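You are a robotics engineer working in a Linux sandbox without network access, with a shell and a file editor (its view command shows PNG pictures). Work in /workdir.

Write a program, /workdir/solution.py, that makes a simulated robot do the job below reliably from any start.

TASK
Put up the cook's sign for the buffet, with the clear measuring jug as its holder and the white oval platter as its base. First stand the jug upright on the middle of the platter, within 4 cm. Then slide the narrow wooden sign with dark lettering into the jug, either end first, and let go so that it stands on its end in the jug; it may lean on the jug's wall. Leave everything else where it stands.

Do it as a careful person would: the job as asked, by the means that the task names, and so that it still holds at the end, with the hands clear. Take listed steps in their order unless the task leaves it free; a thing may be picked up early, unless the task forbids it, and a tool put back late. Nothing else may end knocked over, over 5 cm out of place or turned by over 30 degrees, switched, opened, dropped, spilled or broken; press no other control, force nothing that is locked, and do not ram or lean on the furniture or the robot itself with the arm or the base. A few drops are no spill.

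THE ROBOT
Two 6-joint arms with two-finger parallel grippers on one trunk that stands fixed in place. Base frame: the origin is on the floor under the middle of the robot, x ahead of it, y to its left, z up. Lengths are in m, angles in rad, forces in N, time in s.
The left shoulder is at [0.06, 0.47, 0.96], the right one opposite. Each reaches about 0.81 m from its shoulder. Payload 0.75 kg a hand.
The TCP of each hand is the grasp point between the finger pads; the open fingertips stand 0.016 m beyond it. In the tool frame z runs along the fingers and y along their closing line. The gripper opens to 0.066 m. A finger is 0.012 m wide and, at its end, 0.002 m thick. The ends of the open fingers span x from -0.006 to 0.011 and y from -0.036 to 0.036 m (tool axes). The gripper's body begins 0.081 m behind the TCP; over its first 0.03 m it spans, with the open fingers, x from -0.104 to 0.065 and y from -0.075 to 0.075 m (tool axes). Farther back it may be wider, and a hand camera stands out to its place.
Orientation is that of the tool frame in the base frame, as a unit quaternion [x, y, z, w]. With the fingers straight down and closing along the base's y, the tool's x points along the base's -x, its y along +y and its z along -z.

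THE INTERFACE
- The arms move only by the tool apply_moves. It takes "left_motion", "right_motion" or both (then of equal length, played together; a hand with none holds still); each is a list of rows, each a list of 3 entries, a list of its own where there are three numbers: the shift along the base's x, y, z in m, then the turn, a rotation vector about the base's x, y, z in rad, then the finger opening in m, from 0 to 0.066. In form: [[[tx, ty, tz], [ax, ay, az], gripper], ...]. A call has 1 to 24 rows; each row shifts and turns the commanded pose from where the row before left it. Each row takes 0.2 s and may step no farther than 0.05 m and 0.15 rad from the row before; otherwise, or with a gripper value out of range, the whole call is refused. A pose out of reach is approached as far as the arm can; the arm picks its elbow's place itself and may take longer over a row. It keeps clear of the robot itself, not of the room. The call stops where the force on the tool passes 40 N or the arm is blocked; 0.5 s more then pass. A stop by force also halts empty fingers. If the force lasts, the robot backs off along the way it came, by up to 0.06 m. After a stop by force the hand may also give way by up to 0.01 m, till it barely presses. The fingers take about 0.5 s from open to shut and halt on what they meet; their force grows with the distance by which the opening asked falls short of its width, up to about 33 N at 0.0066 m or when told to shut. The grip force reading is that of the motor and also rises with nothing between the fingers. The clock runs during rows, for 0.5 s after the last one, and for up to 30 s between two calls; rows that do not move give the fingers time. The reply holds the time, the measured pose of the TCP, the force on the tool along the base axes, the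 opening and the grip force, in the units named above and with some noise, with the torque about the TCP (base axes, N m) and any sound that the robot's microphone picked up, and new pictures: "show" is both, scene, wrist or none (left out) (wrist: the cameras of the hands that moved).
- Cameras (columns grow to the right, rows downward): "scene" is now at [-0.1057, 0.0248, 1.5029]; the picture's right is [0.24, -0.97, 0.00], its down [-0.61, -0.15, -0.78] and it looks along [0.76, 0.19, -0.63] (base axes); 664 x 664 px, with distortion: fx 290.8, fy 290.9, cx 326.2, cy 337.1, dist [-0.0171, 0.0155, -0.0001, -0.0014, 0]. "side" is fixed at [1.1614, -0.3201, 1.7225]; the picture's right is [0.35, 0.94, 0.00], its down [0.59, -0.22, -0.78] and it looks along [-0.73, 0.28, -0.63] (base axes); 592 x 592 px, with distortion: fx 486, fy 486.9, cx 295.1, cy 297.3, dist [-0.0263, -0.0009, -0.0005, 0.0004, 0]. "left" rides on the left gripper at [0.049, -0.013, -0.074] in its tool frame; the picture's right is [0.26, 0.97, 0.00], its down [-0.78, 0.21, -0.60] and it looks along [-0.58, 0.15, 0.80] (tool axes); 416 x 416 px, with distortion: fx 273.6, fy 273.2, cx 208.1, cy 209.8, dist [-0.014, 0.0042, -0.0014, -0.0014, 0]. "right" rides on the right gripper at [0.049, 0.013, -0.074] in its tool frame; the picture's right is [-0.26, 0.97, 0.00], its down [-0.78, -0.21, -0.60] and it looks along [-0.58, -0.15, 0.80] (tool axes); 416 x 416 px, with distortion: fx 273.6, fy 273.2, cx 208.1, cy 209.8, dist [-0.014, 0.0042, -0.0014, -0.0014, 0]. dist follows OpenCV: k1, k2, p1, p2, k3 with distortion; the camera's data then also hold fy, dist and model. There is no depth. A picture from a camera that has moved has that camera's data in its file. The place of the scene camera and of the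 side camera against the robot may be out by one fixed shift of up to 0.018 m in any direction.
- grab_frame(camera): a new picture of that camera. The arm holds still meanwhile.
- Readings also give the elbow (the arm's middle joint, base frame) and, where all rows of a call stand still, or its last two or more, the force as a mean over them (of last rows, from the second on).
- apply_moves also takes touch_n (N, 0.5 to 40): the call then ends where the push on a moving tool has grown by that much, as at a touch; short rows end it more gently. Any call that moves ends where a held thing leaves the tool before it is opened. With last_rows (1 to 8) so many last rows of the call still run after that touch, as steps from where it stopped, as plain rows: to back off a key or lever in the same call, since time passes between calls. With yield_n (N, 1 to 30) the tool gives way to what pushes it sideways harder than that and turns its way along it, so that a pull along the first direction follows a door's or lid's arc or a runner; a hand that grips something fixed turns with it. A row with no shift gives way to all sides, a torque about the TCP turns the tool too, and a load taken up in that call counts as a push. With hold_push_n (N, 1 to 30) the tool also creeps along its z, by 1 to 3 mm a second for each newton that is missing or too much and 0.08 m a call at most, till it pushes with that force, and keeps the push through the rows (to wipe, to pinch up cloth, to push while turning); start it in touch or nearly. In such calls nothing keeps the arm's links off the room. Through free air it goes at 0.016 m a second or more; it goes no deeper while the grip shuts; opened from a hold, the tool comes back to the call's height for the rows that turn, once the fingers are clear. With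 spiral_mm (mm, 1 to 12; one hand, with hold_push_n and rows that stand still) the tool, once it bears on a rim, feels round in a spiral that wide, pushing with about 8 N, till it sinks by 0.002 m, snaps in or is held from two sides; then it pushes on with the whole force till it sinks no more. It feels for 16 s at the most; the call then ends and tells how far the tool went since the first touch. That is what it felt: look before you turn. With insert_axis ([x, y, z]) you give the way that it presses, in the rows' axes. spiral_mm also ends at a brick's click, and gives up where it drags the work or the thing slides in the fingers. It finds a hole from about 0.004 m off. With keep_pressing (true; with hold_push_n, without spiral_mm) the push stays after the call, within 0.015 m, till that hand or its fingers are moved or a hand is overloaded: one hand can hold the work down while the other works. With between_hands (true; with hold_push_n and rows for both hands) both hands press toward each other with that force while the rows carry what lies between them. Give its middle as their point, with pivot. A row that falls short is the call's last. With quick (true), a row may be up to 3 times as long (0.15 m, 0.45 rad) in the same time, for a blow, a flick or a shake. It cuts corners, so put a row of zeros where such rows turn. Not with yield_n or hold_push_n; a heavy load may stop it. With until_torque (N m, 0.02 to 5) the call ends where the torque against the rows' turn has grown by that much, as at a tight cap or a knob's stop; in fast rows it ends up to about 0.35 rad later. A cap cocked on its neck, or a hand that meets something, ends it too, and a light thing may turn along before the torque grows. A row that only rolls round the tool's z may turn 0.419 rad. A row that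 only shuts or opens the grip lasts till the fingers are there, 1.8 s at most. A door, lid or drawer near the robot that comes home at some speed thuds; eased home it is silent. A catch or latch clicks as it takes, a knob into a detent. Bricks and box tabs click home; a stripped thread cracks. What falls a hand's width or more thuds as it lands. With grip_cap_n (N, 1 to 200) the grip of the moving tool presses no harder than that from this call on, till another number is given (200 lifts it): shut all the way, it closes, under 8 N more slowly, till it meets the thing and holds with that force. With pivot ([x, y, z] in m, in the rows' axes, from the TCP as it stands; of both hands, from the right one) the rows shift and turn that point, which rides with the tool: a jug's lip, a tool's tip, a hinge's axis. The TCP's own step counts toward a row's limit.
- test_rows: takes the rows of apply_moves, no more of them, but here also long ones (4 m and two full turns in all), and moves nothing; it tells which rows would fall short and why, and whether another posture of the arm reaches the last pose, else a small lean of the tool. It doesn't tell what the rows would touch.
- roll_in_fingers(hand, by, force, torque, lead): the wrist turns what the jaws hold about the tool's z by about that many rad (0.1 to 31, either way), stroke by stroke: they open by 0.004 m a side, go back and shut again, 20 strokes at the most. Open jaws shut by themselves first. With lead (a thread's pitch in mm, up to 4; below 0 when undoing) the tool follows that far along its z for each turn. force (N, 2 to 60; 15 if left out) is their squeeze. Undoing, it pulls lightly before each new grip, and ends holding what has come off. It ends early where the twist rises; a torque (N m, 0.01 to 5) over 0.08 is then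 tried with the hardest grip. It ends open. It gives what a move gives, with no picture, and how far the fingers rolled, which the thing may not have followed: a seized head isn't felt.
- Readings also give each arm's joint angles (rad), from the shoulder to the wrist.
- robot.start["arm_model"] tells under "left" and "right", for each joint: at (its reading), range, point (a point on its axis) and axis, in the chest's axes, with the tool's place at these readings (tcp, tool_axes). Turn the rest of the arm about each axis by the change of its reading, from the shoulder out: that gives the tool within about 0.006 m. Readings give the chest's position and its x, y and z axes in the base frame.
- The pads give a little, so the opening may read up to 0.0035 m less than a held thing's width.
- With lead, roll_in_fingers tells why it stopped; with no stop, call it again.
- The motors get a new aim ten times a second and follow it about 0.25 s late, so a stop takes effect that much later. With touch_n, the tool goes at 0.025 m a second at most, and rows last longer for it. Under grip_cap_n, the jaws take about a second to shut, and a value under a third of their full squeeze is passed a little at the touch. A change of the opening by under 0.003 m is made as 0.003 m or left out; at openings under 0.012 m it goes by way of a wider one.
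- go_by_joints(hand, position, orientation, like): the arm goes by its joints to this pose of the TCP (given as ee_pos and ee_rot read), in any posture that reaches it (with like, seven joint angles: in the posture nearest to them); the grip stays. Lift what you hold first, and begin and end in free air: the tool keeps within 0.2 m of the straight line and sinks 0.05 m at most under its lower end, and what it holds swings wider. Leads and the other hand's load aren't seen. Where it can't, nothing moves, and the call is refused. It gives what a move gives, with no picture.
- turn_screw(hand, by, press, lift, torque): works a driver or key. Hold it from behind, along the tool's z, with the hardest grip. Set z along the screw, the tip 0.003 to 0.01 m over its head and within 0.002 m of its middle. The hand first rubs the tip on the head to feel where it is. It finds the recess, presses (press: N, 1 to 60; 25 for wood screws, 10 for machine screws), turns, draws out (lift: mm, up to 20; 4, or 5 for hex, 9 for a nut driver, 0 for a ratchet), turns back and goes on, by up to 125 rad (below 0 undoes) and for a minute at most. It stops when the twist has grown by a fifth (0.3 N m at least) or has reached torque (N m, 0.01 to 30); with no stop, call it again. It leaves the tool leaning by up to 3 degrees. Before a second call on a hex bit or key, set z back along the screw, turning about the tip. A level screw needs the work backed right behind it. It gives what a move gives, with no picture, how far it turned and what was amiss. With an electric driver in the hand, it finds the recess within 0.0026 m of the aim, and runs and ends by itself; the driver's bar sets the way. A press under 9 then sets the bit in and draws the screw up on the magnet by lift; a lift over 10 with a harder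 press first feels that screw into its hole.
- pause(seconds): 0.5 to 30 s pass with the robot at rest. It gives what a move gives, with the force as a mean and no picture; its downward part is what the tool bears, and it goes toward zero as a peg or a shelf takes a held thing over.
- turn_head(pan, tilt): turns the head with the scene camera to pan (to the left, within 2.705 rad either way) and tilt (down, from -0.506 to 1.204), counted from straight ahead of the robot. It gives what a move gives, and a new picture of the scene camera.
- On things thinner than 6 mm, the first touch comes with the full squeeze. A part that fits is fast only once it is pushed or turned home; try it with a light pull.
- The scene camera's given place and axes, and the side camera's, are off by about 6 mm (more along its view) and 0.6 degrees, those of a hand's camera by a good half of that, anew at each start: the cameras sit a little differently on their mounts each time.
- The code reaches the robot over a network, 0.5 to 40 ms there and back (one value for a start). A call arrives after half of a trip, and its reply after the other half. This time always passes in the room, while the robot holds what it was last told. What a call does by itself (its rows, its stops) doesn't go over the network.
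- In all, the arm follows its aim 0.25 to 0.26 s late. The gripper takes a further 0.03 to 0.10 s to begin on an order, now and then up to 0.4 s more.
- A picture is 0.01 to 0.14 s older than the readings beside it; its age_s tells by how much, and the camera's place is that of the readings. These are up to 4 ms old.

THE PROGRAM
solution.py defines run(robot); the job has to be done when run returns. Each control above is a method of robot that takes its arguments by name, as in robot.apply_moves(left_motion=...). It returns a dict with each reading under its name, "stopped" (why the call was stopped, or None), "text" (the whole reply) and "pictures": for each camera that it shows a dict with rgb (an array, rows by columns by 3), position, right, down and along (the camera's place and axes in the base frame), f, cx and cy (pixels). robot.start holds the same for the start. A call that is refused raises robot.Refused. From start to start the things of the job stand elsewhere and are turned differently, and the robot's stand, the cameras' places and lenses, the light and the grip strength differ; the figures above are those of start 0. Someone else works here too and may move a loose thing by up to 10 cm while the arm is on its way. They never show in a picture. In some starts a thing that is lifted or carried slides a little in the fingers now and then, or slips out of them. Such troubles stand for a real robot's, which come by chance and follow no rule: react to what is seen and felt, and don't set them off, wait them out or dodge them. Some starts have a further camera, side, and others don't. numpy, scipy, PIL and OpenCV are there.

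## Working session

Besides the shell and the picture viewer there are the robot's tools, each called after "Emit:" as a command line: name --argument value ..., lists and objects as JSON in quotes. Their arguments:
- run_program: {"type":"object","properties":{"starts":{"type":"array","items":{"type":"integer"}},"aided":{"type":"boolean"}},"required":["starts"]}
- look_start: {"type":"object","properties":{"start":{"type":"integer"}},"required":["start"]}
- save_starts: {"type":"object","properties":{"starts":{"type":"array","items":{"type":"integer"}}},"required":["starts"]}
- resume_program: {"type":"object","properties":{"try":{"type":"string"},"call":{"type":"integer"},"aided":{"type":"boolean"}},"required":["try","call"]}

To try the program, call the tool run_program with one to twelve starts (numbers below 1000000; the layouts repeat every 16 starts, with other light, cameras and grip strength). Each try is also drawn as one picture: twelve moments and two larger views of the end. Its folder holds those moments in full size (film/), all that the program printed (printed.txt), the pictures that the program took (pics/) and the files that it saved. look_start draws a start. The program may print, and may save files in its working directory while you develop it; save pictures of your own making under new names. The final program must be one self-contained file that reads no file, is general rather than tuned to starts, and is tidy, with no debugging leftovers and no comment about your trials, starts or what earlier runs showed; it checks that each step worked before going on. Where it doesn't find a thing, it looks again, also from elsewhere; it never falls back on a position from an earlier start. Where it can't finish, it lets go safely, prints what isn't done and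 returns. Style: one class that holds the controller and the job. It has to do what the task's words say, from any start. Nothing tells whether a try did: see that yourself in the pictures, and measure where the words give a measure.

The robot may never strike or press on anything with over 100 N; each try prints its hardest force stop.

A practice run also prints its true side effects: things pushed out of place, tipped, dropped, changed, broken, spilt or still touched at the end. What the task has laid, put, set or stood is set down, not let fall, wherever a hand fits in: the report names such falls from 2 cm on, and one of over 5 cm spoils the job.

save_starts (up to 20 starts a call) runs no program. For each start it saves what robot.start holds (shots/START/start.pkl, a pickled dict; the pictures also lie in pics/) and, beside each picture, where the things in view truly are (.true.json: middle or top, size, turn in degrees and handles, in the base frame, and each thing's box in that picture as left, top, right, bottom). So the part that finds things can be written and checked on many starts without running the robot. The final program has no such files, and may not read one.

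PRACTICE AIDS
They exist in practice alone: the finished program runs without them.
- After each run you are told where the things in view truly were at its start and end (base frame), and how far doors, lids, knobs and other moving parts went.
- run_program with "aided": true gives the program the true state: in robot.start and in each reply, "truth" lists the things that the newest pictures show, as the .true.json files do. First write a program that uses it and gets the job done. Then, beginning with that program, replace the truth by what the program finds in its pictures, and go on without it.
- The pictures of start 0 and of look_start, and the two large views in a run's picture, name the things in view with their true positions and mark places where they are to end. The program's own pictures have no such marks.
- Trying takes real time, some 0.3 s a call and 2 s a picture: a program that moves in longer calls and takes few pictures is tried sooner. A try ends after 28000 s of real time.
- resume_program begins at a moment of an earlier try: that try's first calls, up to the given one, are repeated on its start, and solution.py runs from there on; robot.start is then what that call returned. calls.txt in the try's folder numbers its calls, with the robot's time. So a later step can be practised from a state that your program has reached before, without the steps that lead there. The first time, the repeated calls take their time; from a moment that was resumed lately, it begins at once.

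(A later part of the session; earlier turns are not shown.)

```bash
cd /workdir/dev; ls -la; cat build.py; cat p0_head.py; cat p1_cam.py
```

```text
total 196
drwxr-xr-x 2 agent agent  4096 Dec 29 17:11 .
drwxr-xr-x 7 agent agent  4096 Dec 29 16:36 ..
-rw-r--r-- 1 agent agent   300 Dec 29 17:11 build.py
-rw-r--r-- 1 agent agent  3935 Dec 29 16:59 coarse.py
-rw-r--r-- 1 agent agent 53143 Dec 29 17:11 core.py
-rw-r--r-- 1 agent agent  5490 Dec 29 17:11 devtail.py
-rw-r--r-- 1 agent agent  1628 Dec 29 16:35 kin.py
-rw-r--r-- 1 agent agent  7474 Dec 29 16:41 mech.py
-rw-r--r-- 1 agent agent   200 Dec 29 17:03 offline.py
-rw-r--r-- 1 agent agent  3468 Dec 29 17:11 p0_head.py
-rw-r--r-- 1 agent agent  9046 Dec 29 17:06 p1_cam.py
-rw-r--r-- 1 agent agent 11781 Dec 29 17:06 p2_find.py
-rw-r--r-- 1 agent agent 10516 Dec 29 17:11 p3_arm.py
-rw-r--r-- 1 agent agent 18316 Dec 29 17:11 p4_job.py
-rw-r--r-- 1 agent agent   612 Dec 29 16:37 t1.py
-rw-r--r-- 1 agent agent   666 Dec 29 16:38 t2.py
-rw-r--r-- 1 agent agent   577 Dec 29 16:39 t3.py
-rw-r--r-- 1 agent agent  1486 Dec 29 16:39 t4.py
-rw-r--r-- 1 agent agent  1071 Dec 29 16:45 t5.py
-rw-r--r-- 1 agent agent   914 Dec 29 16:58 t6.py
-rw-r--r-- 1 agent agent  1291 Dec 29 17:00 t7.py
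-rw-r--r-- 1 agent agent  1259 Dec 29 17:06 t8.py
-rw-r--r-- 1 agent agent  1196 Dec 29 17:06 t9.py
-rw-r--r-- 1 agent agent  5026 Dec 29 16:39 vis.py
import sys
rd=lambda n: open('/workdir/dev/'+n).read()
src=rd('p0_head.py')+'\nclass SignJob:\n'+rd('p1_cam.py')+rd('p2_find.py')+rd('p3_arm.py')+rd('p4_job.py')
open('/workdir/dev/core.py','w').write(src)
open('/workdir/solution.py','w').write(src+('' if 'final' in sys.argv else rd('devtail.py')))
"""Stand the measuring jug on the middle of the platter, then stand the wooden sign in the jug.

The counter's speckles serve as a map: every picture is matched to the first scene picture, which
tells where its camera, and so the hand, truly is. The clear jug shows where two such pictures of
the same stretch of counter differ. It is carried by its rim; the sign is carried by one end.
"""
from itertools import product
from types import SimpleNamespace as Thing

import cv2
import numpy as np
from scipy.optimize import least_squares
from scipy.spatial.transform import Rotation

UP = np.array([0.0, 0.0, 1.0])
COUNTER = 0.91                              # height of the counter top
AREA = (0.16, 0.90, -0.70, 0.80)            # x and y limits of the counter that is looked at
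OPEN = 0.066
STILL = (np.zeros(3), np.zeros(3))

PLATTER_AXES = np.array([0.18, 0.123])      # half length and half width
PLATTER_RIM, PLATTER_WELL = 0.028, 0.006    # heights over the counter
JUG_HEIGHT, JUG_FLOOR = 0.145, 0.007
JUG_FOOT, JUG_RIM = 0.047, 0.059            # outer radii
JUG_TAPER = (JUG_RIM - JUG_FOOT) / JUG_HEIGHT
JUG_SPOUT, JUG_HANDLE = 0.0715, 0.1015      # how far they stand out from the jug's axis
SIGN_HALF = np.array([0.085, 0.010, 0.0225])    # half length, thickness and width
CORNERS = np.array(list(product((-1.0, 1.0), repeat=3)))


def turn(vector):
    return Rotation.from_rotvec(vector).as_matrix()


def turn_vector(matrix):
    return Rotation.from_matrix(matrix).as_rotvec()


def heading(angle):
    """Level unit vectors at these angles from the base's x."""
    return np.stack([np.cos(angle), np.sin(angle), np.zeros_like(angle, dtype=float)], axis=-1)


def azimuth(vector):
    return np.arctan2(vector[..., 1], vector[..., 0])


def apart(a, b):
    """Distance as seen from above."""
    return np.linalg.norm((a - b)[..., :2], axis=-1)


def leaning(direction, tilt):
    """Tool axes with the fingers leaning from straight down toward direction, camera on top."""
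    ahead, c, s = heading(direction), np.cos(tilt), np.sin(tilt)
    return np.column_stack([c * ahead + s * UP, np.cross(ahead, UP), s * ahead - c * UP])


def grid(x0, x1, y0, y1, step, z=COUNTER):
    """Points of a level plane, x along the rows and y along the columns."""
    x, y = np.meshgrid(np.arange(x0, x1, step), np.arange(y0, y1, step), indexing="ij")
    return np.dstack([x, y, np.full(x.shape, z)])


def grid_around(centre, half, step):
    return grid(centre[0] - half, centre[0] + half, centre[1] - half, centre[1] + half, step, centre[2])


def blur(image, sigma, weight=None):
    if weight is None:
        return cv2.GaussianBlur(image, (0, 0), sigma)
    return blur(image * weight, sigma) / np.maximum(blur(weight, sigma), 1e-3)


def morph(image, operation, size):
    return cv2.morphologyEx(image.astype(np.float32), operation, np.ones((size, size), np.uint8))


def lookup(image, columns, rows, outside=0.0):
    return cv2.remap(image, columns.astype(np.float32), rows.astype(np.float32), cv2.INTER_LINEAR,
                     borderValue=(outside,) * 4)


def peaks(score, points, count, spacing):
    """The best (score, point) pairs that lie at least spacing apart."""
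    score, found = score.copy(), []
    for _ in range(count):
        index = np.unravel_index(score.argmax(), score.shape)
        found.append((float(score[index]), points[index].copy()))
        score[apart(points, points[index]) < spacing] = -np.inf
    return found

    # ---------------------------------------------------------------- cameras

    def new_view(self, picture):
        """A picture with its camera, its colours against the counter's, and where it is not hidden."""
        axes = np.column_stack([picture["right"], picture["down"], picture["along"]])
        axes, place = Rotation.from_matrix(axes).as_matrix(), np.array(picture["position"], float)
        lens = np.array([[picture["f"], 0, picture["cx"]], [0, picture.get("fy", picture["f"]), picture["cy"]],
                         [0, 0, 1.0]])
        view = Thing(rgb=np.asarray(picture["rgb"], np.float32), p=place, R=axes, read_p=place, read_R=axes,
                     lens=lens, dist=np.array(picture.get("dist", np.zeros(5)), float), ties=None)
        colours = self.sample(view, view.rgb, grid(*AREA, 0.004)).reshape(-1, 3)
        low, high = colours.min(axis=1), colours.max(axis=1)
        colours = colours[(low > 0.75 * high) & (low > 110) & (high < 250)]
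        white = 200.0
        if len(colours) > 100:
            white = np.median(colours[colours.sum(axis=1) >= np.median(colours.sum(axis=1))], axis=0)
        view.tone = np.log(blur(view.rgb, 0.6) / white + 0.02).astype(np.float32)
        red, green, blue = view.tone.transpose(2, 0, 1)
        olive = (green - blue > 0.2) & (red - green < 0.42 * (green - blue)) & (red - green > -0.04)
        olive &= (green > -2.3) & (green < -0.03)
        view.olive = morph(morph(olive, cv2.MORPH_CLOSE, 3), cv2.MORPH_OPEN, 3)
        dark = morph((view.tone.max(axis=2) < -0.6) & (view.olive == 0), cv2.MORPH_OPEN, 7)
        lettered = morph((green < -0.4) & (green - blue > 0.07) & (red - green < 0.1), cv2.MORPH_OPEN, 3)
        view.clear = 1 - np.maximum(morph(dark, cv2.MORPH_DILATE, 3), lettered) * (1 - view.olive)
        return view

    @staticmethod
    def project(view, points, pose=None):
        place, axes = pose or (view.p, view.R)
        local = (points - place) @ axes
        depth = np.maximum(local[..., 2], 1e-3)
        x, y = np.clip(local[..., 0] / depth, -2, 2), np.clip(local[..., 1] / depth, -2, 2)
        k1, k2, p1, p2, k3 = view.dist
        r2 = x * x + y * y
        gain = 1 + r2 * (k1 + r2 * (k2 + r2 * k3))
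        bent = np.stack([x * gain + 2 * p1 * x * y + p2 * (r2 + 2 * x * x),
                         y * gain + p1 * (r2 + 2 * y * y) + 2 * p2 * x * y], axis=-1)
        return bent * np.diag(view.lens)[:2] + view.lens[:2, 2]

    @staticmethod
    def rays(view, pixels):
        """Directions of these pixels in the camera's own axes."""
        flat = cv2.undistortPoints(np.asarray(pixels, float).reshape(-1, 1, 2), view.lens, view.dist)[:, 0]
        return np.column_stack([flat, np.ones(len(flat))])

    @staticmethod
    def meet(origin, directions, z=COUNTER):
        """Where rays from origin meet the level plane at z."""
        return origin + directions * (z - origin[2]) / np.minimum(directions[..., 2:], -1e-3)

    def sample(self, view, image, points, outside=0.0):
        pixels = self.project(view, points)
        return lookup(image, pixels[..., 0], pixels[..., 1], outside)

    def flatten(self, view, image, points, step, outside=0.0):
        """Like sample, but smoothed to the spacing of the points."""
        spread = 0.4 * step * view.lens[0, 0] / (view.p[2] - COUNTER)
        return self.sample(view, blur(image, spread) if spread > 0.4 else image, points, outside)

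    def speckles(self, view, points, step):
        """The counter's pattern as seen from above, and where it can be used."""
        steep = view.p[2] - COUNTER > 0.33 * np.linalg.norm(points - view.p, axis=2)
        usable = ((self.sample(view, view.clear * (1 - view.olive), points) > 0.99) & steep).astype(np.float32)
        grey = self.flatten(view, view.tone[..., 1].copy(), points, step)
        fine = 0.003 / step
        pattern = (blur(grey, fine, usable) - blur(grey, 4 * fine, usable)) * usable
        return pattern / np.sqrt(blur(pattern ** 2, 8 * fine, usable) + 0.02 ** 2), usable

    def match_to_map(self, view, step, half, reach):
        """Points where patches of the view lie by its camera's pose, and where the map has them."""
        points = grid(*AREA, step)
        pattern, usable = self.speckles(view, points, step)
        chart = np.pad(self.speckles(self.map, points, step)[0], reach)
        whole = cv2.blur(usable, (2 * half + 1,) * 2, borderType=cv2.BORDER_CONSTANT) > 0.85
        whole[:half], whole[-half:], whole[:, :half], whole[:, -half:] = False, False, False, False
        stride = max(4, int(np.sqrt(whole.sum() / 400)))
        seen, mapped = [], []
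        for i, j in np.argwhere(whole[::stride, ::stride]) * stride:
            patch = pattern[i - half:i + half + 1, j - half:j + half + 1]
            window = chart[i - half:i + half + 1 + 2 * reach, j - half:j + half + 1 + 2 * reach]
            fit = cv2.matchTemplate(window, patch, cv2.TM_CCORR_NORMED)
            a, b = np.unravel_index(fit.argmax(), fit.shape)
            if fit[a, b] > 0.5 and 0 < a < 2 * reach and 0 < b < 2 * reach:
                slope = np.array([fit[a + 1, b] - fit[a - 1, b], fit[a, b + 1] - fit[a, b - 1]])
                curve = 2 * fit[a, b] - np.array([fit[a + 1, b] + fit[a - 1, b], fit[a, b + 1] + fit[a, b - 1]])
                shift = np.array([a, b]) - reach + slope / (2 * curve + 1e-6)
                seen.append(points[i, j])
                mapped.append(points[i, j] + np.append(shift * step, 0))
        return np.array(seen), np.array(mapped)

    def register(self, view):
        """Correct the view's pose so that its counter lies on the map's. False if they don't match."""
        first_p, first_R = view.p, view.R
        for step, half, reach, tolerance in ((0.003, 11, 30, 0.004), (0.002, 13, 8, 0.002), (0.002, 12, 3, 0.0015)):
            seen, mapped = self.match_to_map(view, step, half, reach)
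            agree = cv2.findHomography(seen[:, :2], mapped[:, :2], cv2.RANSAC, tolerance)[1] if len(seen) > 20 else None
            if agree is None or agree.sum() < 20:
                break
            agree = agree.ravel() > 0
            rays, mapped = (seen[agree] - view.p) @ view.R, mapped[agree]

            def misfit(change):
                landed = self.meet(first_p + change[:3], rays @ (turn(change[3:]) @ first_R).T)
                return np.concatenate([(landed - mapped)[:, :2].ravel() / 0.002, change[:3] / 0.01, change[3:] / 0.07])

            change = least_squares(misfit, np.zeros(6), loss="soft_l1", x_scale=0.01).x
            if np.linalg.norm(change[:3]) > 0.06 or np.linalg.norm(change[3:]) > 0.25:
                break
            view.p, view.R = first_p + change[:3], turn(change[3:]) @ first_R
        else:
            some = np.linspace(0, len(rays) - 1, 60).astype(int)
            view.ties = rays[some], self.project(self.map, mapped[some])
            return True
        view.p, view.R = first_p, first_R
        return False

    def adjust_map(self):
        """Refine the poses of the map's camera and of the first hand pictures together."""
        views = [self.map] + self.anchors

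        def poses(changes):
            return [(v.read_p + c[:3], turn(c[3:]) @ v.read_R) for v, c in zip(views, changes.reshape(-1, 6))]

        def misfit(changes):
            map_pose, *hand_poses = poses(changes)
            parts = [changes / np.repeat([0.012, 0.008] + [0.008, 0.06] * len(hand_poses), 3)]
            for view, (place, axes) in zip(self.anchors, hand_poses):
                rays, pixels = view.ties
                parts.append((self.project(self.map, self.meet(place, rays @ axes.T), map_pose) - pixels).ravel() / 0.3)
            return np.concatenate(parts)

        now = np.concatenate([np.append(v.p - v.read_p, turn_vector(v.R @ v.read_R.T)) for v in views])
        for view, pose in zip(views, poses(least_squares(misfit, now, loss="soft_l1", x_scale=0.01).x)):
            view.p, view.R = pose

    def scene_view(self):
        view = self.new_view(self.robot.grab_frame(camera="scene")["pictures"]["scene"])
        view.p = view.read_p + self.map.p - self.map.read_p
        view.R = view.read_R @ self.map.read_R.T @ self.map.R
        if np.linalg.norm(turn_vector(view.read_R @ self.map.read_R.T)) > 0.005:
            self.register(view)
        return view

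    def hand_view(self, hand, picture=None):
        """A picture of that hand's camera; it also tells how far the hand is from its readings."""
        arm = self.arms[hand]
        view = self.new_view(picture or self.robot.grab_frame(camera=hand)["pictures"][hand])
        read_p, read_R = self.read_pose(hand)
        view.R = arm.skew @ view.read_R
        view.p = read_p + arm.shift + arm.skew @ (view.read_p - read_p)
        if self.register(view):
            if len(self.anchors) < 5:
                self.anchors.append(view)
                self.adjust_map()
            arm.skew = view.R @ view.read_R.T
            arm.shift = view.p + arm.skew @ (read_p - view.read_p) - read_p
        return view
```

```bash
cd /workdir/dev; cat p2_find.py
```

```text
    # ---------------------------------------------------------------- finding the things

    def find_platter(self, views):
        """The smooth white oval that these views show, or None."""
        step = 0.004
        points = grid(*AREA, step, COUNTER + PLATTER_RIM - 0.002)
        votes = np.zeros(points.shape[:2], np.float32)
        for view in views:
            tone = self.flatten(view, blur(view.tone, 0.5), points, step, -9.0)
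            rough = morph(tone.mean(axis=2), cv2.MORPH_GRADIENT, 3)
            pale = (tone.min(axis=2) > -0.45) & (np.ptp(tone, axis=2) < 0.15)
            pale |= self.sample(view, view.rgb, points).min(axis=2) > 225
            if pale.sum() > 500:
                white = np.clip(1.5 - rough / max(0.3 * np.percentile(rough[pale], 75), 0.035), 0, 1) * pale
                votes += (2 * white - 1) * self.sample(view, view.clear * (1 - view.olive), points)
        votes = np.clip(votes, -1, 1)
        around, best = grid_around(np.zeros(3), 52.5 * step, step) + step / 2, None
        for yaw in np.arange(0, np.pi, np.pi / 36):
            radius = np.linalg.norm((around @ turn(yaw * UP))[..., :2] / (PLATTER_AXES - 0.005), axis=2)
            inside, edge, beyond = radius < 1, (radius > 0.85) & (radius < 1), (radius >= 1) & (radius < 1.17)
            kernel = (inside / inside.sum() + edge / edge.sum() - 2 * beyond / beyond.sum()) / 4
            score = cv2.filter2D(votes, -1, kernel.astype(np.float32), borderType=cv2.BORDER_CONSTANT)
            score, at = peaks(score, points, 1, 0)[0]
            if best is None or score > best.score:
                best = Thing(at=np.array([at[0], at[1], COUNTER + PLATTER_WELL]), yaw=yaw, score=score)
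        return best if best.score > 0.4 else None

    def guess_jugs(self, view):
        """Likely places of the jug in one far view: where the counter looks dimmed and greenish."""
        red, green, blue = view.tone.transpose(2, 0, 1)
        bright = morph(green, cv2.MORPH_DILATE, 3)
        shade = 0.5 * np.clip(bright, -0.35, 0.1) + 0.5 * np.clip(green, -0.5, 0.1)
        shade -= 1.5 * np.clip(green - 0.7 * red - 0.3 * blue, -0.05, 0.05)
        plain = ((bright > -0.5) & (np.ptp(view.tone, axis=2) < 0.25)).astype(np.float32)
        points = grid(*AREA, 0.008)
        away = heading(azimuth(points - view.p))
        across = np.cross(UP, away)

        def mean(image, sideways, heights=np.linspace(0, 0.09, 7), nearer=0.0):
            spots = (points + s * (JUG_FOOT + JUG_TAPER * z) * across + z * UP - nearer * away
                     for s, z in product(sideways, heights))
            return np.mean([self.sample(view, image, spot, -0.4) for spot in spots], axis=0)

        inner, outer, middle = np.array([0.3, 0.6, 0.85]), np.array([1.2, 1.45, 1.7]), np.linspace(-0.7, 0.7, 6)
        left, right = (mean(shade, side * outer) - mean(shade, side * inner) for side in (1, -1))
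        front = mean(shade, middle, (0, 0.01), 0.07) - mean(shade, middle, (0, 0.01, 0.02), 0.03)
        score = np.minimum(left, right) + (left + right) / 4 + 0.4 * np.clip(front, 0, 0.2) + mean(plain, middle) - 1
        return [at for _, at in peaks(score, points, 4, 0.1)]

    def glass_edges(self, view, others, near):
        """Edges that the view shows in front of the counter and the other views don't."""
        step = max(0.0012, 0.8 * (view.p[2] - COUNTER) / view.lens[0, 0])
        points = grid_around(self.meet(view.p, near + 0.1 * UP - view.p), 0.36, step)

        def flat(source):
            usable = self.sample(source, source.clear * (1 - source.olive), points) > 0.99
            return blur(self.flatten(source, source.tone @ np.float32([1.5, -0.8, 0.3]), points, step), 1.3), usable

        own, own_usable = flat(view)
        total, weights = np.zeros(own.shape + (2,), np.float32), np.zeros_like(own)
        for other in others:
            behind, usable = flat(other)
            usable = morph(usable & own_usable, cv2.MORPH_ERODE, 7)
            slope = np.dstack(np.gradient(own - behind))
            power = (slope ** 2).sum(axis=2)
            noise = blur(np.minimum(power, 0.02 ** 2), 6, usable) + 0.001 ** 2
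            weight = usable * 1e-6 / noise
            total += slope * (weight / np.sqrt(power + 2 * noise))[..., None]
            weights += weight
        return Thing(view=view, slope=total / (weights[..., None] + 1e-6), corner=points[0, 0], step=step)

    def darkening(self, edges, points, directions):
        """How clearly the view gets darker at these points of the jug, going in these directions."""
        cells = (self.meet(edges.view.p, points - edges.view.p) - edges.corner) / edges.step
        return -(lookup(edges.slope, cells[..., 1], cells[..., 0]) * directions[..., :2]).sum(axis=-1)

    def outline_score(self, edges, feet):
        """How well rim, sides and foot of a jug at each of these places lie on the edges."""
        out = heading(np.linspace(0, 2 * np.pi, 60, endpoint=False))
        feet = feet.reshape(-1, 1, 3)
        camera = edges.view.p - feet
        cone = JUG_FOOT + JUG_TAPER * camera[..., 2]
        outer_face = (camera * out).sum(axis=-1) - cone
        rim = self.darkening(edges, feet + JUG_RIM * out + JUG_HEIGHT * UP, -out) * np.tanh(-outer_face / 0.015)
        foot = self.darkening(edges, feet + JUG_FOOT * out, -out) * (outer_face > 0)
        score = rim.sum(axis=1) + 0.5 * foot.sum(axis=1)
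        grazing = cone / np.maximum(apart(camera, 0), cone)
        heights = np.linspace(0.01, 0.13, 12)[:, None]
        for side in (1, -1):
            normal = heading(azimuth(camera) + side * np.arccos(grazing))
            wall = feet + (JUG_FOOT + JUG_TAPER * heights + 0.0005) * normal + heights * UP
            score += self.darkening(edges, wall, -normal).sum(axis=1) * np.sqrt(1 - grazing[:, 0] ** 2)
        return score / 80

    def handle_score(self, edges, foot, yaws):
        """How well the handle and the spout, turned to each of these angles, lie on the edges."""
        out = heading(yaws)[:, None]
        across = np.cross(UP, out)
        bar = np.array([(0.066, 0.128), (0.074, 0.128), (0.082, 0.126), (0.089, 0.122), (0.094, 0.115)]
                       + [(0.097, z) for z in np.linspace(0.105, 0.045, 7)])
        line = foot + bar[:, :1] * out + bar[:, 1:] * UP
        along = np.gradient(line, axis=1)
        thick = np.cross(along / np.linalg.norm(along, axis=-1, keepdims=True), across)
        normal = np.cross(along, line - edges.view.p)
        half = sum(size * np.tanh(8 * (normal * axis).sum(axis=-1) / np.linalg.norm(normal, axis=-1))[..., None] * axis
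                   for size, axis in ((0.009, across), (0.004, thick)))
        normal = heading(azimuth(normal))
        handle = self.darkening(edges, line + half, -normal) + self.darkening(edges, line - half, normal)
        return handle.mean(axis=1) / 2

    def find_jug(self, view, others, near, half=0.13):
        """The upright jug within half of near as this view shows it, or None."""
        edges = self.glass_edges(view, others, near)
        at, score = near, 0.0
        for size, step in ((half, 0.002), (0.004, 0.0005)):
            feet = grid_around(self.resting(at), size, step).reshape(-1, 3)
            score, at = peaks(self.outline_score(edges, feet), feet, 1, 0)[0]
        return Thing(at=at, score=score, turns=self.handle_score(edges, at, np.radians(np.arange(0, 360, 3))))

    def resting(self, point):
        """The spot of the counter or the platter under this point."""
        on_platter = self.platter is not None and self.platter_radius(point) < 0.8
        return np.array([point[0], point[1], COUNTER + PLATTER_WELL * on_platter])

    def platter_radius(self, points):
        """0 at the platter's middle and 1 at its edge."""
        local = (points - self.platter.at) @ turn(self.platter.yaw * UP)
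        return np.linalg.norm(local[..., :2] / PLATTER_AXES, axis=-1)

    def sign_cover(self, view, at, axes, pixels, softness):
        """How far a sign at this pose covers each of the pixels, from 0 to 1."""
        corners = self.project(view, at + (CORNERS * (SIGN_HALF - 0.001)) @ axes.T)
        hull = corners[cv2.convexHull(corners.astype(np.float32), returnPoints=False).ravel()]
        sides = np.roll(hull, -1, axis=0) - hull
        normals = sides[:, ::-1] * (1, -1) / (np.linalg.norm(sides, axis=1, keepdims=True) + 1e-9)
        outside = (pixels @ normals.T - (hull * normals).sum(axis=1)).max(axis=1)
        return 0.5 - 0.5 * np.tanh((outside + 0.4) / softness)

    def fit_sign(self, views, at, axes, leeway):
        """Shift and turn the sign, in its own axes and by about leeway, onto what the views show."""
        change, leeway = np.zeros(6), np.array(leeway)

        def pose(values):
            return at + axes @ (values * leeway)[:3], axes @ turn((values * leeway)[3:])

        for coarseness in (0.012, 0.004, 0.001):
            patches = []
            for view in views:
                centre, now = pose(change)
                scale = view.lens[0, 0] / np.linalg.norm(centre - view.p)
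                rows, columns = np.nonzero(view.clear)
                pixels = np.column_stack([columns, rows])
                margin = (0.012 + 2 * coarseness) * scale
                pixels = pixels[self.sign_cover(view, centre, now, pixels, margin) > 0.1]
                pixels = pixels[::len(pixels) // 1500 + 1]
                if len(pixels) > 50:
                    softness = max(1.0, coarseness * scale)
                    patches.append((view, pixels, softness, blur(view.olive, 0.8 * softness, view.clear)[tuple(pixels.T[::-1])]))

            def misfit(values):
                parts = [(self.sign_cover(view, *pose(values), pixels, softness) - olive) * 25 / np.sqrt(len(pixels))
                         for view, pixels, softness, olive in patches]
                return np.concatenate(parts + [2 * values])

            change = least_squares(misfit, change + 1e-3, max_nfev=20).x
        overlaps = []
        for view, pixels, _, olive in patches:
            cover = self.sign_cover(view, *pose(change), pixels, 1.0)
            if cover.sum() > 30:
                overlaps.append(np.minimum(cover, olive).sum() / np.maximum(cover, olive).sum())
        return Thing(at=pose(change)[0], R=pose(change)[1], score=min(overlaps, default=0.0), overlaps=overlaps)

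    def find_sign(self, views):
        """The sign, on its edge or on its face, as all these views show it, or None."""
        fits = []
        for view in views:
            _, labels, stats, _ = cv2.connectedComponentsWithStats(view.olive.astype(np.uint8))
            for label in np.argsort(-stats[1:, cv2.CC_STAT_AREA])[:40] + 1:
                pixels = np.argwhere(labels == label)[::2, ::-1]
                spots = self.meet(view.p, self.rays(view, pixels) @ view.R.T, COUNTER + 0.025)
                centre = spots.mean(axis=0)
                if len(spots) < 40 or not (AREA[0] < centre[0] < AREA[1] and AREA[2] < centre[1] < AREA[3]):
                    continue
                spread, directions = np.linalg.eigh(np.cov(spots[:, :2].T))
                if not (0.02 ** 2 < spread[1] < 0.08 ** 2 and spread[0] > 0.003 ** 2):
                    continue
                along = turn(azimuth(directions[:, 1]) * UP)
                for axes, half, leeway in ((along, SIGN_HALF[2], (0.1, 0.1, 0.003, 0.02, 0.03, 1.0)),
                                           (along @ turn([np.pi / 2, 0, 0]), SIGN_HALF[1], (0.1, 0.003, 0.1, 0.03, 1.0, 0.04))):
                    fits.append(self.fit_sign(views, self.resting(centre) + half * UP, axes, leeway))
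        best = max(fits, key=lambda fit: fit.score, default=None)
        return best if best is not None and best.score > 0.6 else None
```

```bash
cd /workdir/dev; cat p3_arm.py
```

```text
    # ---------------------------------------------------------------- arms

    def model_arm(self, hand):
        start = self.robot.start
        model, picture = start["arm_model"][hand], start["pictures"][hand]
        points, at = np.array(model["point"]) + start["chest position"], model["at"]
        upper, fore = points[3] - points[1], points[5] - points[3]
        rise, forward = np.arctan2(upper[2], upper[0]), np.arctan2(fore[2], fore[0])
        p, R = self.read_pose(hand)
        sight = R.T @ (np.array(picture["along"]) - 0.2 * np.array(picture["down"]))
        return Thing(shoulder=points[1], upper=np.linalg.norm(upper), fore=np.linalg.norm(fore),
                     palm=np.linalg.norm(np.array(model["tcp"]) - model["point"][5]),
                     rise=rise + at[1], straight=at[3] - rise + forward, sense=np.sign(model["axis"][0][2]),
                     limits=np.array(model["range"]), home=(p, R), opening=OPEN, load=None,
                     camera=R.T @ (picture["position"] - p), sight=sight / np.linalg.norm(sight),
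                     shift=np.zeros(3), skew=np.eye(3))

    def read_pose(self, hand):
        return np.array(self.now[hand + "_ee_pos"]), Rotation.from_quat(self.now[hand + "_ee_rot"]).as_matrix()

    def pose(self, hand):
        """Where the tool truly is, as far as the pictures have told."""
        arm, (p, R) = self.arms[hand], self.read_pose(hand)
        return p + arm.shift, arm.skew @ R

    def as_read(self, hand, p, R):
        arm = self.arms[hand]
        return p - arm.shift, arm.skew.T @ R

    def bearing(self, hand, point):
        return azimuth(point - self.arms[hand].shoulder)

    def joints(self, hand, p, R):
        """Joint angles for a tool pose, with the elbow up and the wrist bent down; None if out of reach."""
        arm, (p, R) = self.arms[hand], self.as_read(hand, p, R)
        wrist = p - arm.palm * R[:, 2] - arm.shoulder
        span = np.linalg.norm(wrist)
        cosine = (span ** 2 - arm.upper ** 2 - arm.fore ** 2) / (2 * arm.upper * arm.fore)
        if abs(cosine) >= 1:
            return None
        bend, yaw = np.arccos(cosine), azimuth(wrist)
        rise = np.arcsin(wrist[2] / span) + np.arctan2(arm.fore * np.sin(bend), arm.upper + arm.fore * cosine)
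        local = Rotation.from_euler("ZY", [yaw, bend - rise]).as_matrix().T @ R[:, ::-1] * (1, 1, -1)
        twist, roll = np.arctan2(local[1, 0], -local[2, 0]), np.arctan2(local[0, 1], local[0, 2])
        return np.array([arm.sense * yaw, arm.rise - rise, 0, arm.straight + bend,
                         arm.sense * twist, np.arccos(np.clip(local[0, 0], -1, 1)), arm.sense * roll])

    def tool_at(self, hand, q):
        arm = self.arms[hand]
        upper = Rotation.from_euler("ZY", [arm.sense * q[0], q[1] - arm.rise]).as_matrix()
        fore = upper @ turn([0, q[3] - arm.straight, 0])
        tool = fore @ Rotation.from_euler("XYX", q[4:] * (arm.sense, 1, arm.sense)).as_matrix()
        p = arm.shoulder + arm.upper * upper[:, 0] + arm.fore * fore[:, 0] + arm.palm * tool[:, 0]
        return p + arm.shift, arm.skew @ (tool * (1, 1, -1))[:, ::-1]

    def strain(self, hand, poses):
        """How awkward the worst of these successive poses is; infinite if the arm can't go through them."""
        arm, worst, before = self.arms[hand], 0.0, None
        for pose in poses:
            q = self.joints(hand, *pose)
            if q is None or (before is not None and np.abs(q - before).max() > 1.8):
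                return np.inf
            room = np.delete(np.minimum(q - arm.limits[:, 0], arm.limits[:, 1] - q), 2).min()
            bend, before = q[3] - arm.straight, q
            if room < 0.12 or bend < 0.45 or q[5] < 0.25:
                return np.inf
            worst = max(worst, 3 * max(0, 0.85 - bend) + 2 * max(0, 0.55 - q[5]) + 3 * max(0, 0.4 - room))
        return worst

    @staticmethod
    def hand_points(p, R, opening):
        """Points on the fingers, and points on the rest of the hand."""
        fingers = [(x * (0.009 + 0.29 * back), y * (opening / 2 + thick * (0.01 + 0.45 * back)), -back)
                   for back in (-0.016, 0, 0.02, 0.05) for y in (-1, 1) for x, thick in ((-1, 0), (1, 0), (0, 1))]
        body = list(product((-0.025, 0.025), (-0.075, -0.04, 0, 0.04, 0.075), (-0.081,)))
        body += product((0.04, 0.065), (-0.022, 0.022), (-0.065, -0.09))
        body += product((-0.06, -0.104), (-0.022, 0.022), (-0.09, -0.135))
        body += product((-0.035, 0.035), (-0.035, 0.035), (-0.14, -0.21))
        return p + np.array(fingers) @ R.T, p + np.array(body) @ R.T

    @staticmethod
    def sign_points(at, axes):
        return at + (np.array(list(product(np.linspace(-1, 1, 7), (-1, 1), (-1, 1)))) * SIGN_HALF) @ axes.T

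    def gap(self, points, ignore=()):
        """The least room between these points and the counter, the platter, the jug and the sign."""
        def box(at, axes, half):
            beyond = np.abs((points - at) @ axes) - half
            return np.linalg.norm(np.maximum(beyond, 0), axis=1) + np.minimum(beyond.max(axis=1), 0)

        gaps = {"counter": points[:, 2] - COUNTER}
        if self.platter:
            radius = np.maximum(self.platter_radius(points), 1e-3)
            height = np.interp(radius, (0.6, 0.97), (PLATTER_WELL, PLATTER_RIM))
            gaps["platter"] = np.maximum(apart(points, self.platter.at) * (1 - 1 / radius), gaps["counter"] - height)
        if self.jug:
            foot, axes = self.jug.at, turn(self.jug.yaw * UP)
            z = points[:, 2] - foot[2]
            gaps["wall"] = np.maximum(apart(points, foot) - JUG_FOOT - JUG_TAPER * np.minimum(z, JUG_HEIGHT), z - JUG_HEIGHT)
            gaps["handle"] = box(foot + axes @ (0.08, 0, 0.085), axes, (JUG_HANDLE - 0.08, 0.01, 0.052))
            gaps["spout"] = box(foot + axes @ (-0.06, 0, JUG_HEIGHT - 0.015), axes, (JUG_SPOUT - 0.06, 0.016, 0.015))
        if self.sign:
            gaps["sign"] = box(self.sign.at, self.sign.R, SIGN_HALF)
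        return min(gap.min() for name, gap in gaps.items() if name not in ignore)

    def hand_gap(self, pose, opening=OPEN, ignore=()):
        return self.gap(np.vstack(self.hand_points(*pose, opening)), ignore)

    def command(self, hand, rows, **options):
        """Play rows of (shift, turn) and make sure that nothing stopped the hand or fell out of it."""
        arm = self.arms[hand]
        for first in range(0, len(rows), 24):
            motion = [[list(map(float, shift)), list(map(float, spin)), float(arm.opening)]
                      for shift, spin in rows[first:first + 24]]
            self.now = self.robot.apply_moves(**{hand + "_motion": motion}, **options)
            if arm.load and self.now[hand + "_opening"] < arm.load.least_opening:
                name, arm.load = arm.load.name, None
                raise RuntimeError(f"the {name} slipped out of the {hand} hand")
            if self.now["stopped"]:
                raise RuntimeError(self.now["stopped"])

    def glide(self, hand, poses, pace=0.03):
        """Go through the poses on straight lines, pace metres a row."""
        (p, R), rows = self.read_pose(hand), []
        for pose in poses:
            next_p, next_R = self.as_read(hand, *pose)
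            shift, spin = next_p - p, turn_vector(next_R @ R.T)
            count = int(max(np.linalg.norm(shift) / pace, np.linalg.norm(spin) / 0.12)) + 1
            rows += [(shift / count, spin / count)] * count
            p, R = next_p, next_R
        self.command(hand, rows)
        if np.linalg.norm(self.read_pose(hand)[0] - p) > 0.04:
            raise RuntimeError(f"the {hand} arm fell short")

    def settle(self, hand, pose, within=0.0025):
        """Make up for the arm's sag and friction."""
        for _ in range(4):
            p, R = self.pose(hand)
            if np.linalg.norm(pose[0] - p) < within and np.linalg.norm(turn_vector(pose[1] @ R.T)) < 0.02:
                return
            self.glide(hand, [pose], 0.015)

    def set_fingers(self, hand, opening):
        self.arms[hand].opening = opening
        self.command(hand, [STILL] * 4)
        return self.now[hand + "_opening"]

    def set_down(self, hand):
        """Lower the hand until what it holds bears on something."""
        self.command(hand, [STILL] * 8, hold_push_n=3, insert_axis=[0, 0, -1])

    def sweep(self, hand, first, last):
        """Poses on the way from one set of joint angles to another."""
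        count = int(np.abs(last - first).max() / 0.1) + 2
        return [self.tool_at(hand, q) for q in np.linspace(first, last, count)[1:]]

    def travel(self, hand, pose):
        """Take the empty hand to a pose by its joints, over the things if they are in the way."""
        first, last = np.array(self.now[hand + "_joint angles"]), self.joints(hand, *pose)
        if last is None:
            raise RuntimeError(f"a pose is out of the {hand} arm's reach")
        lift = np.array([0, -0.35, 0, 0, 0, 0, 0])
        routes = ([first, last], [first, last + lift, last], [first, first + lift, last],
                  [first, first + lift, last + lift, last])
        wanted = min(0.04, self.hand_gap(self.tool_at(hand, first)) - 0.002, self.hand_gap(pose) - 0.002)

        def room(route):
            poses = [pose for leg in zip(route, route[1:]) for pose in self.sweep(hand, *leg)]
            return min(wanted, min(self.hand_gap(pose) for pose in poses))

        route = max(routes, key=room)
        for a, b in zip(route, route[1:]):
            for q in np.linspace(a, b, int(np.abs(b - a).max() / 1.6) + 2)[1:]:
                p, R = self.as_read(hand, *self.tool_at(hand, q))
                self.now = self.robot.go_by_joints(hand=hand, position=p.tolist(), like=q.tolist(),
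                                                   orientation=Rotation.from_matrix(R).as_quat().tolist())
                if self.now["stopped"]:
                    raise RuntimeError(self.now["stopped"])

    def park(self, hand):
        arm = self.arms[hand]
        if np.linalg.norm(self.read_pose(hand)[0] - arm.home[0]) > 0.05:
            self.travel(hand, (arm.home[0] + arm.shift, arm.skew @ arm.home[1]))

    def roll_side(self, hand):
        """To which side of its arm a hand with the camera on top can point without rolling all the way round."""
        roll = self.now[hand + "_joint angles"][6]
        return -np.sign(roll) if abs(roll) < 0.3 and False else (np.sign(roll) * self.arms[hand].sense if abs(roll) > 0.3 else -self.arms[hand].sense)
```

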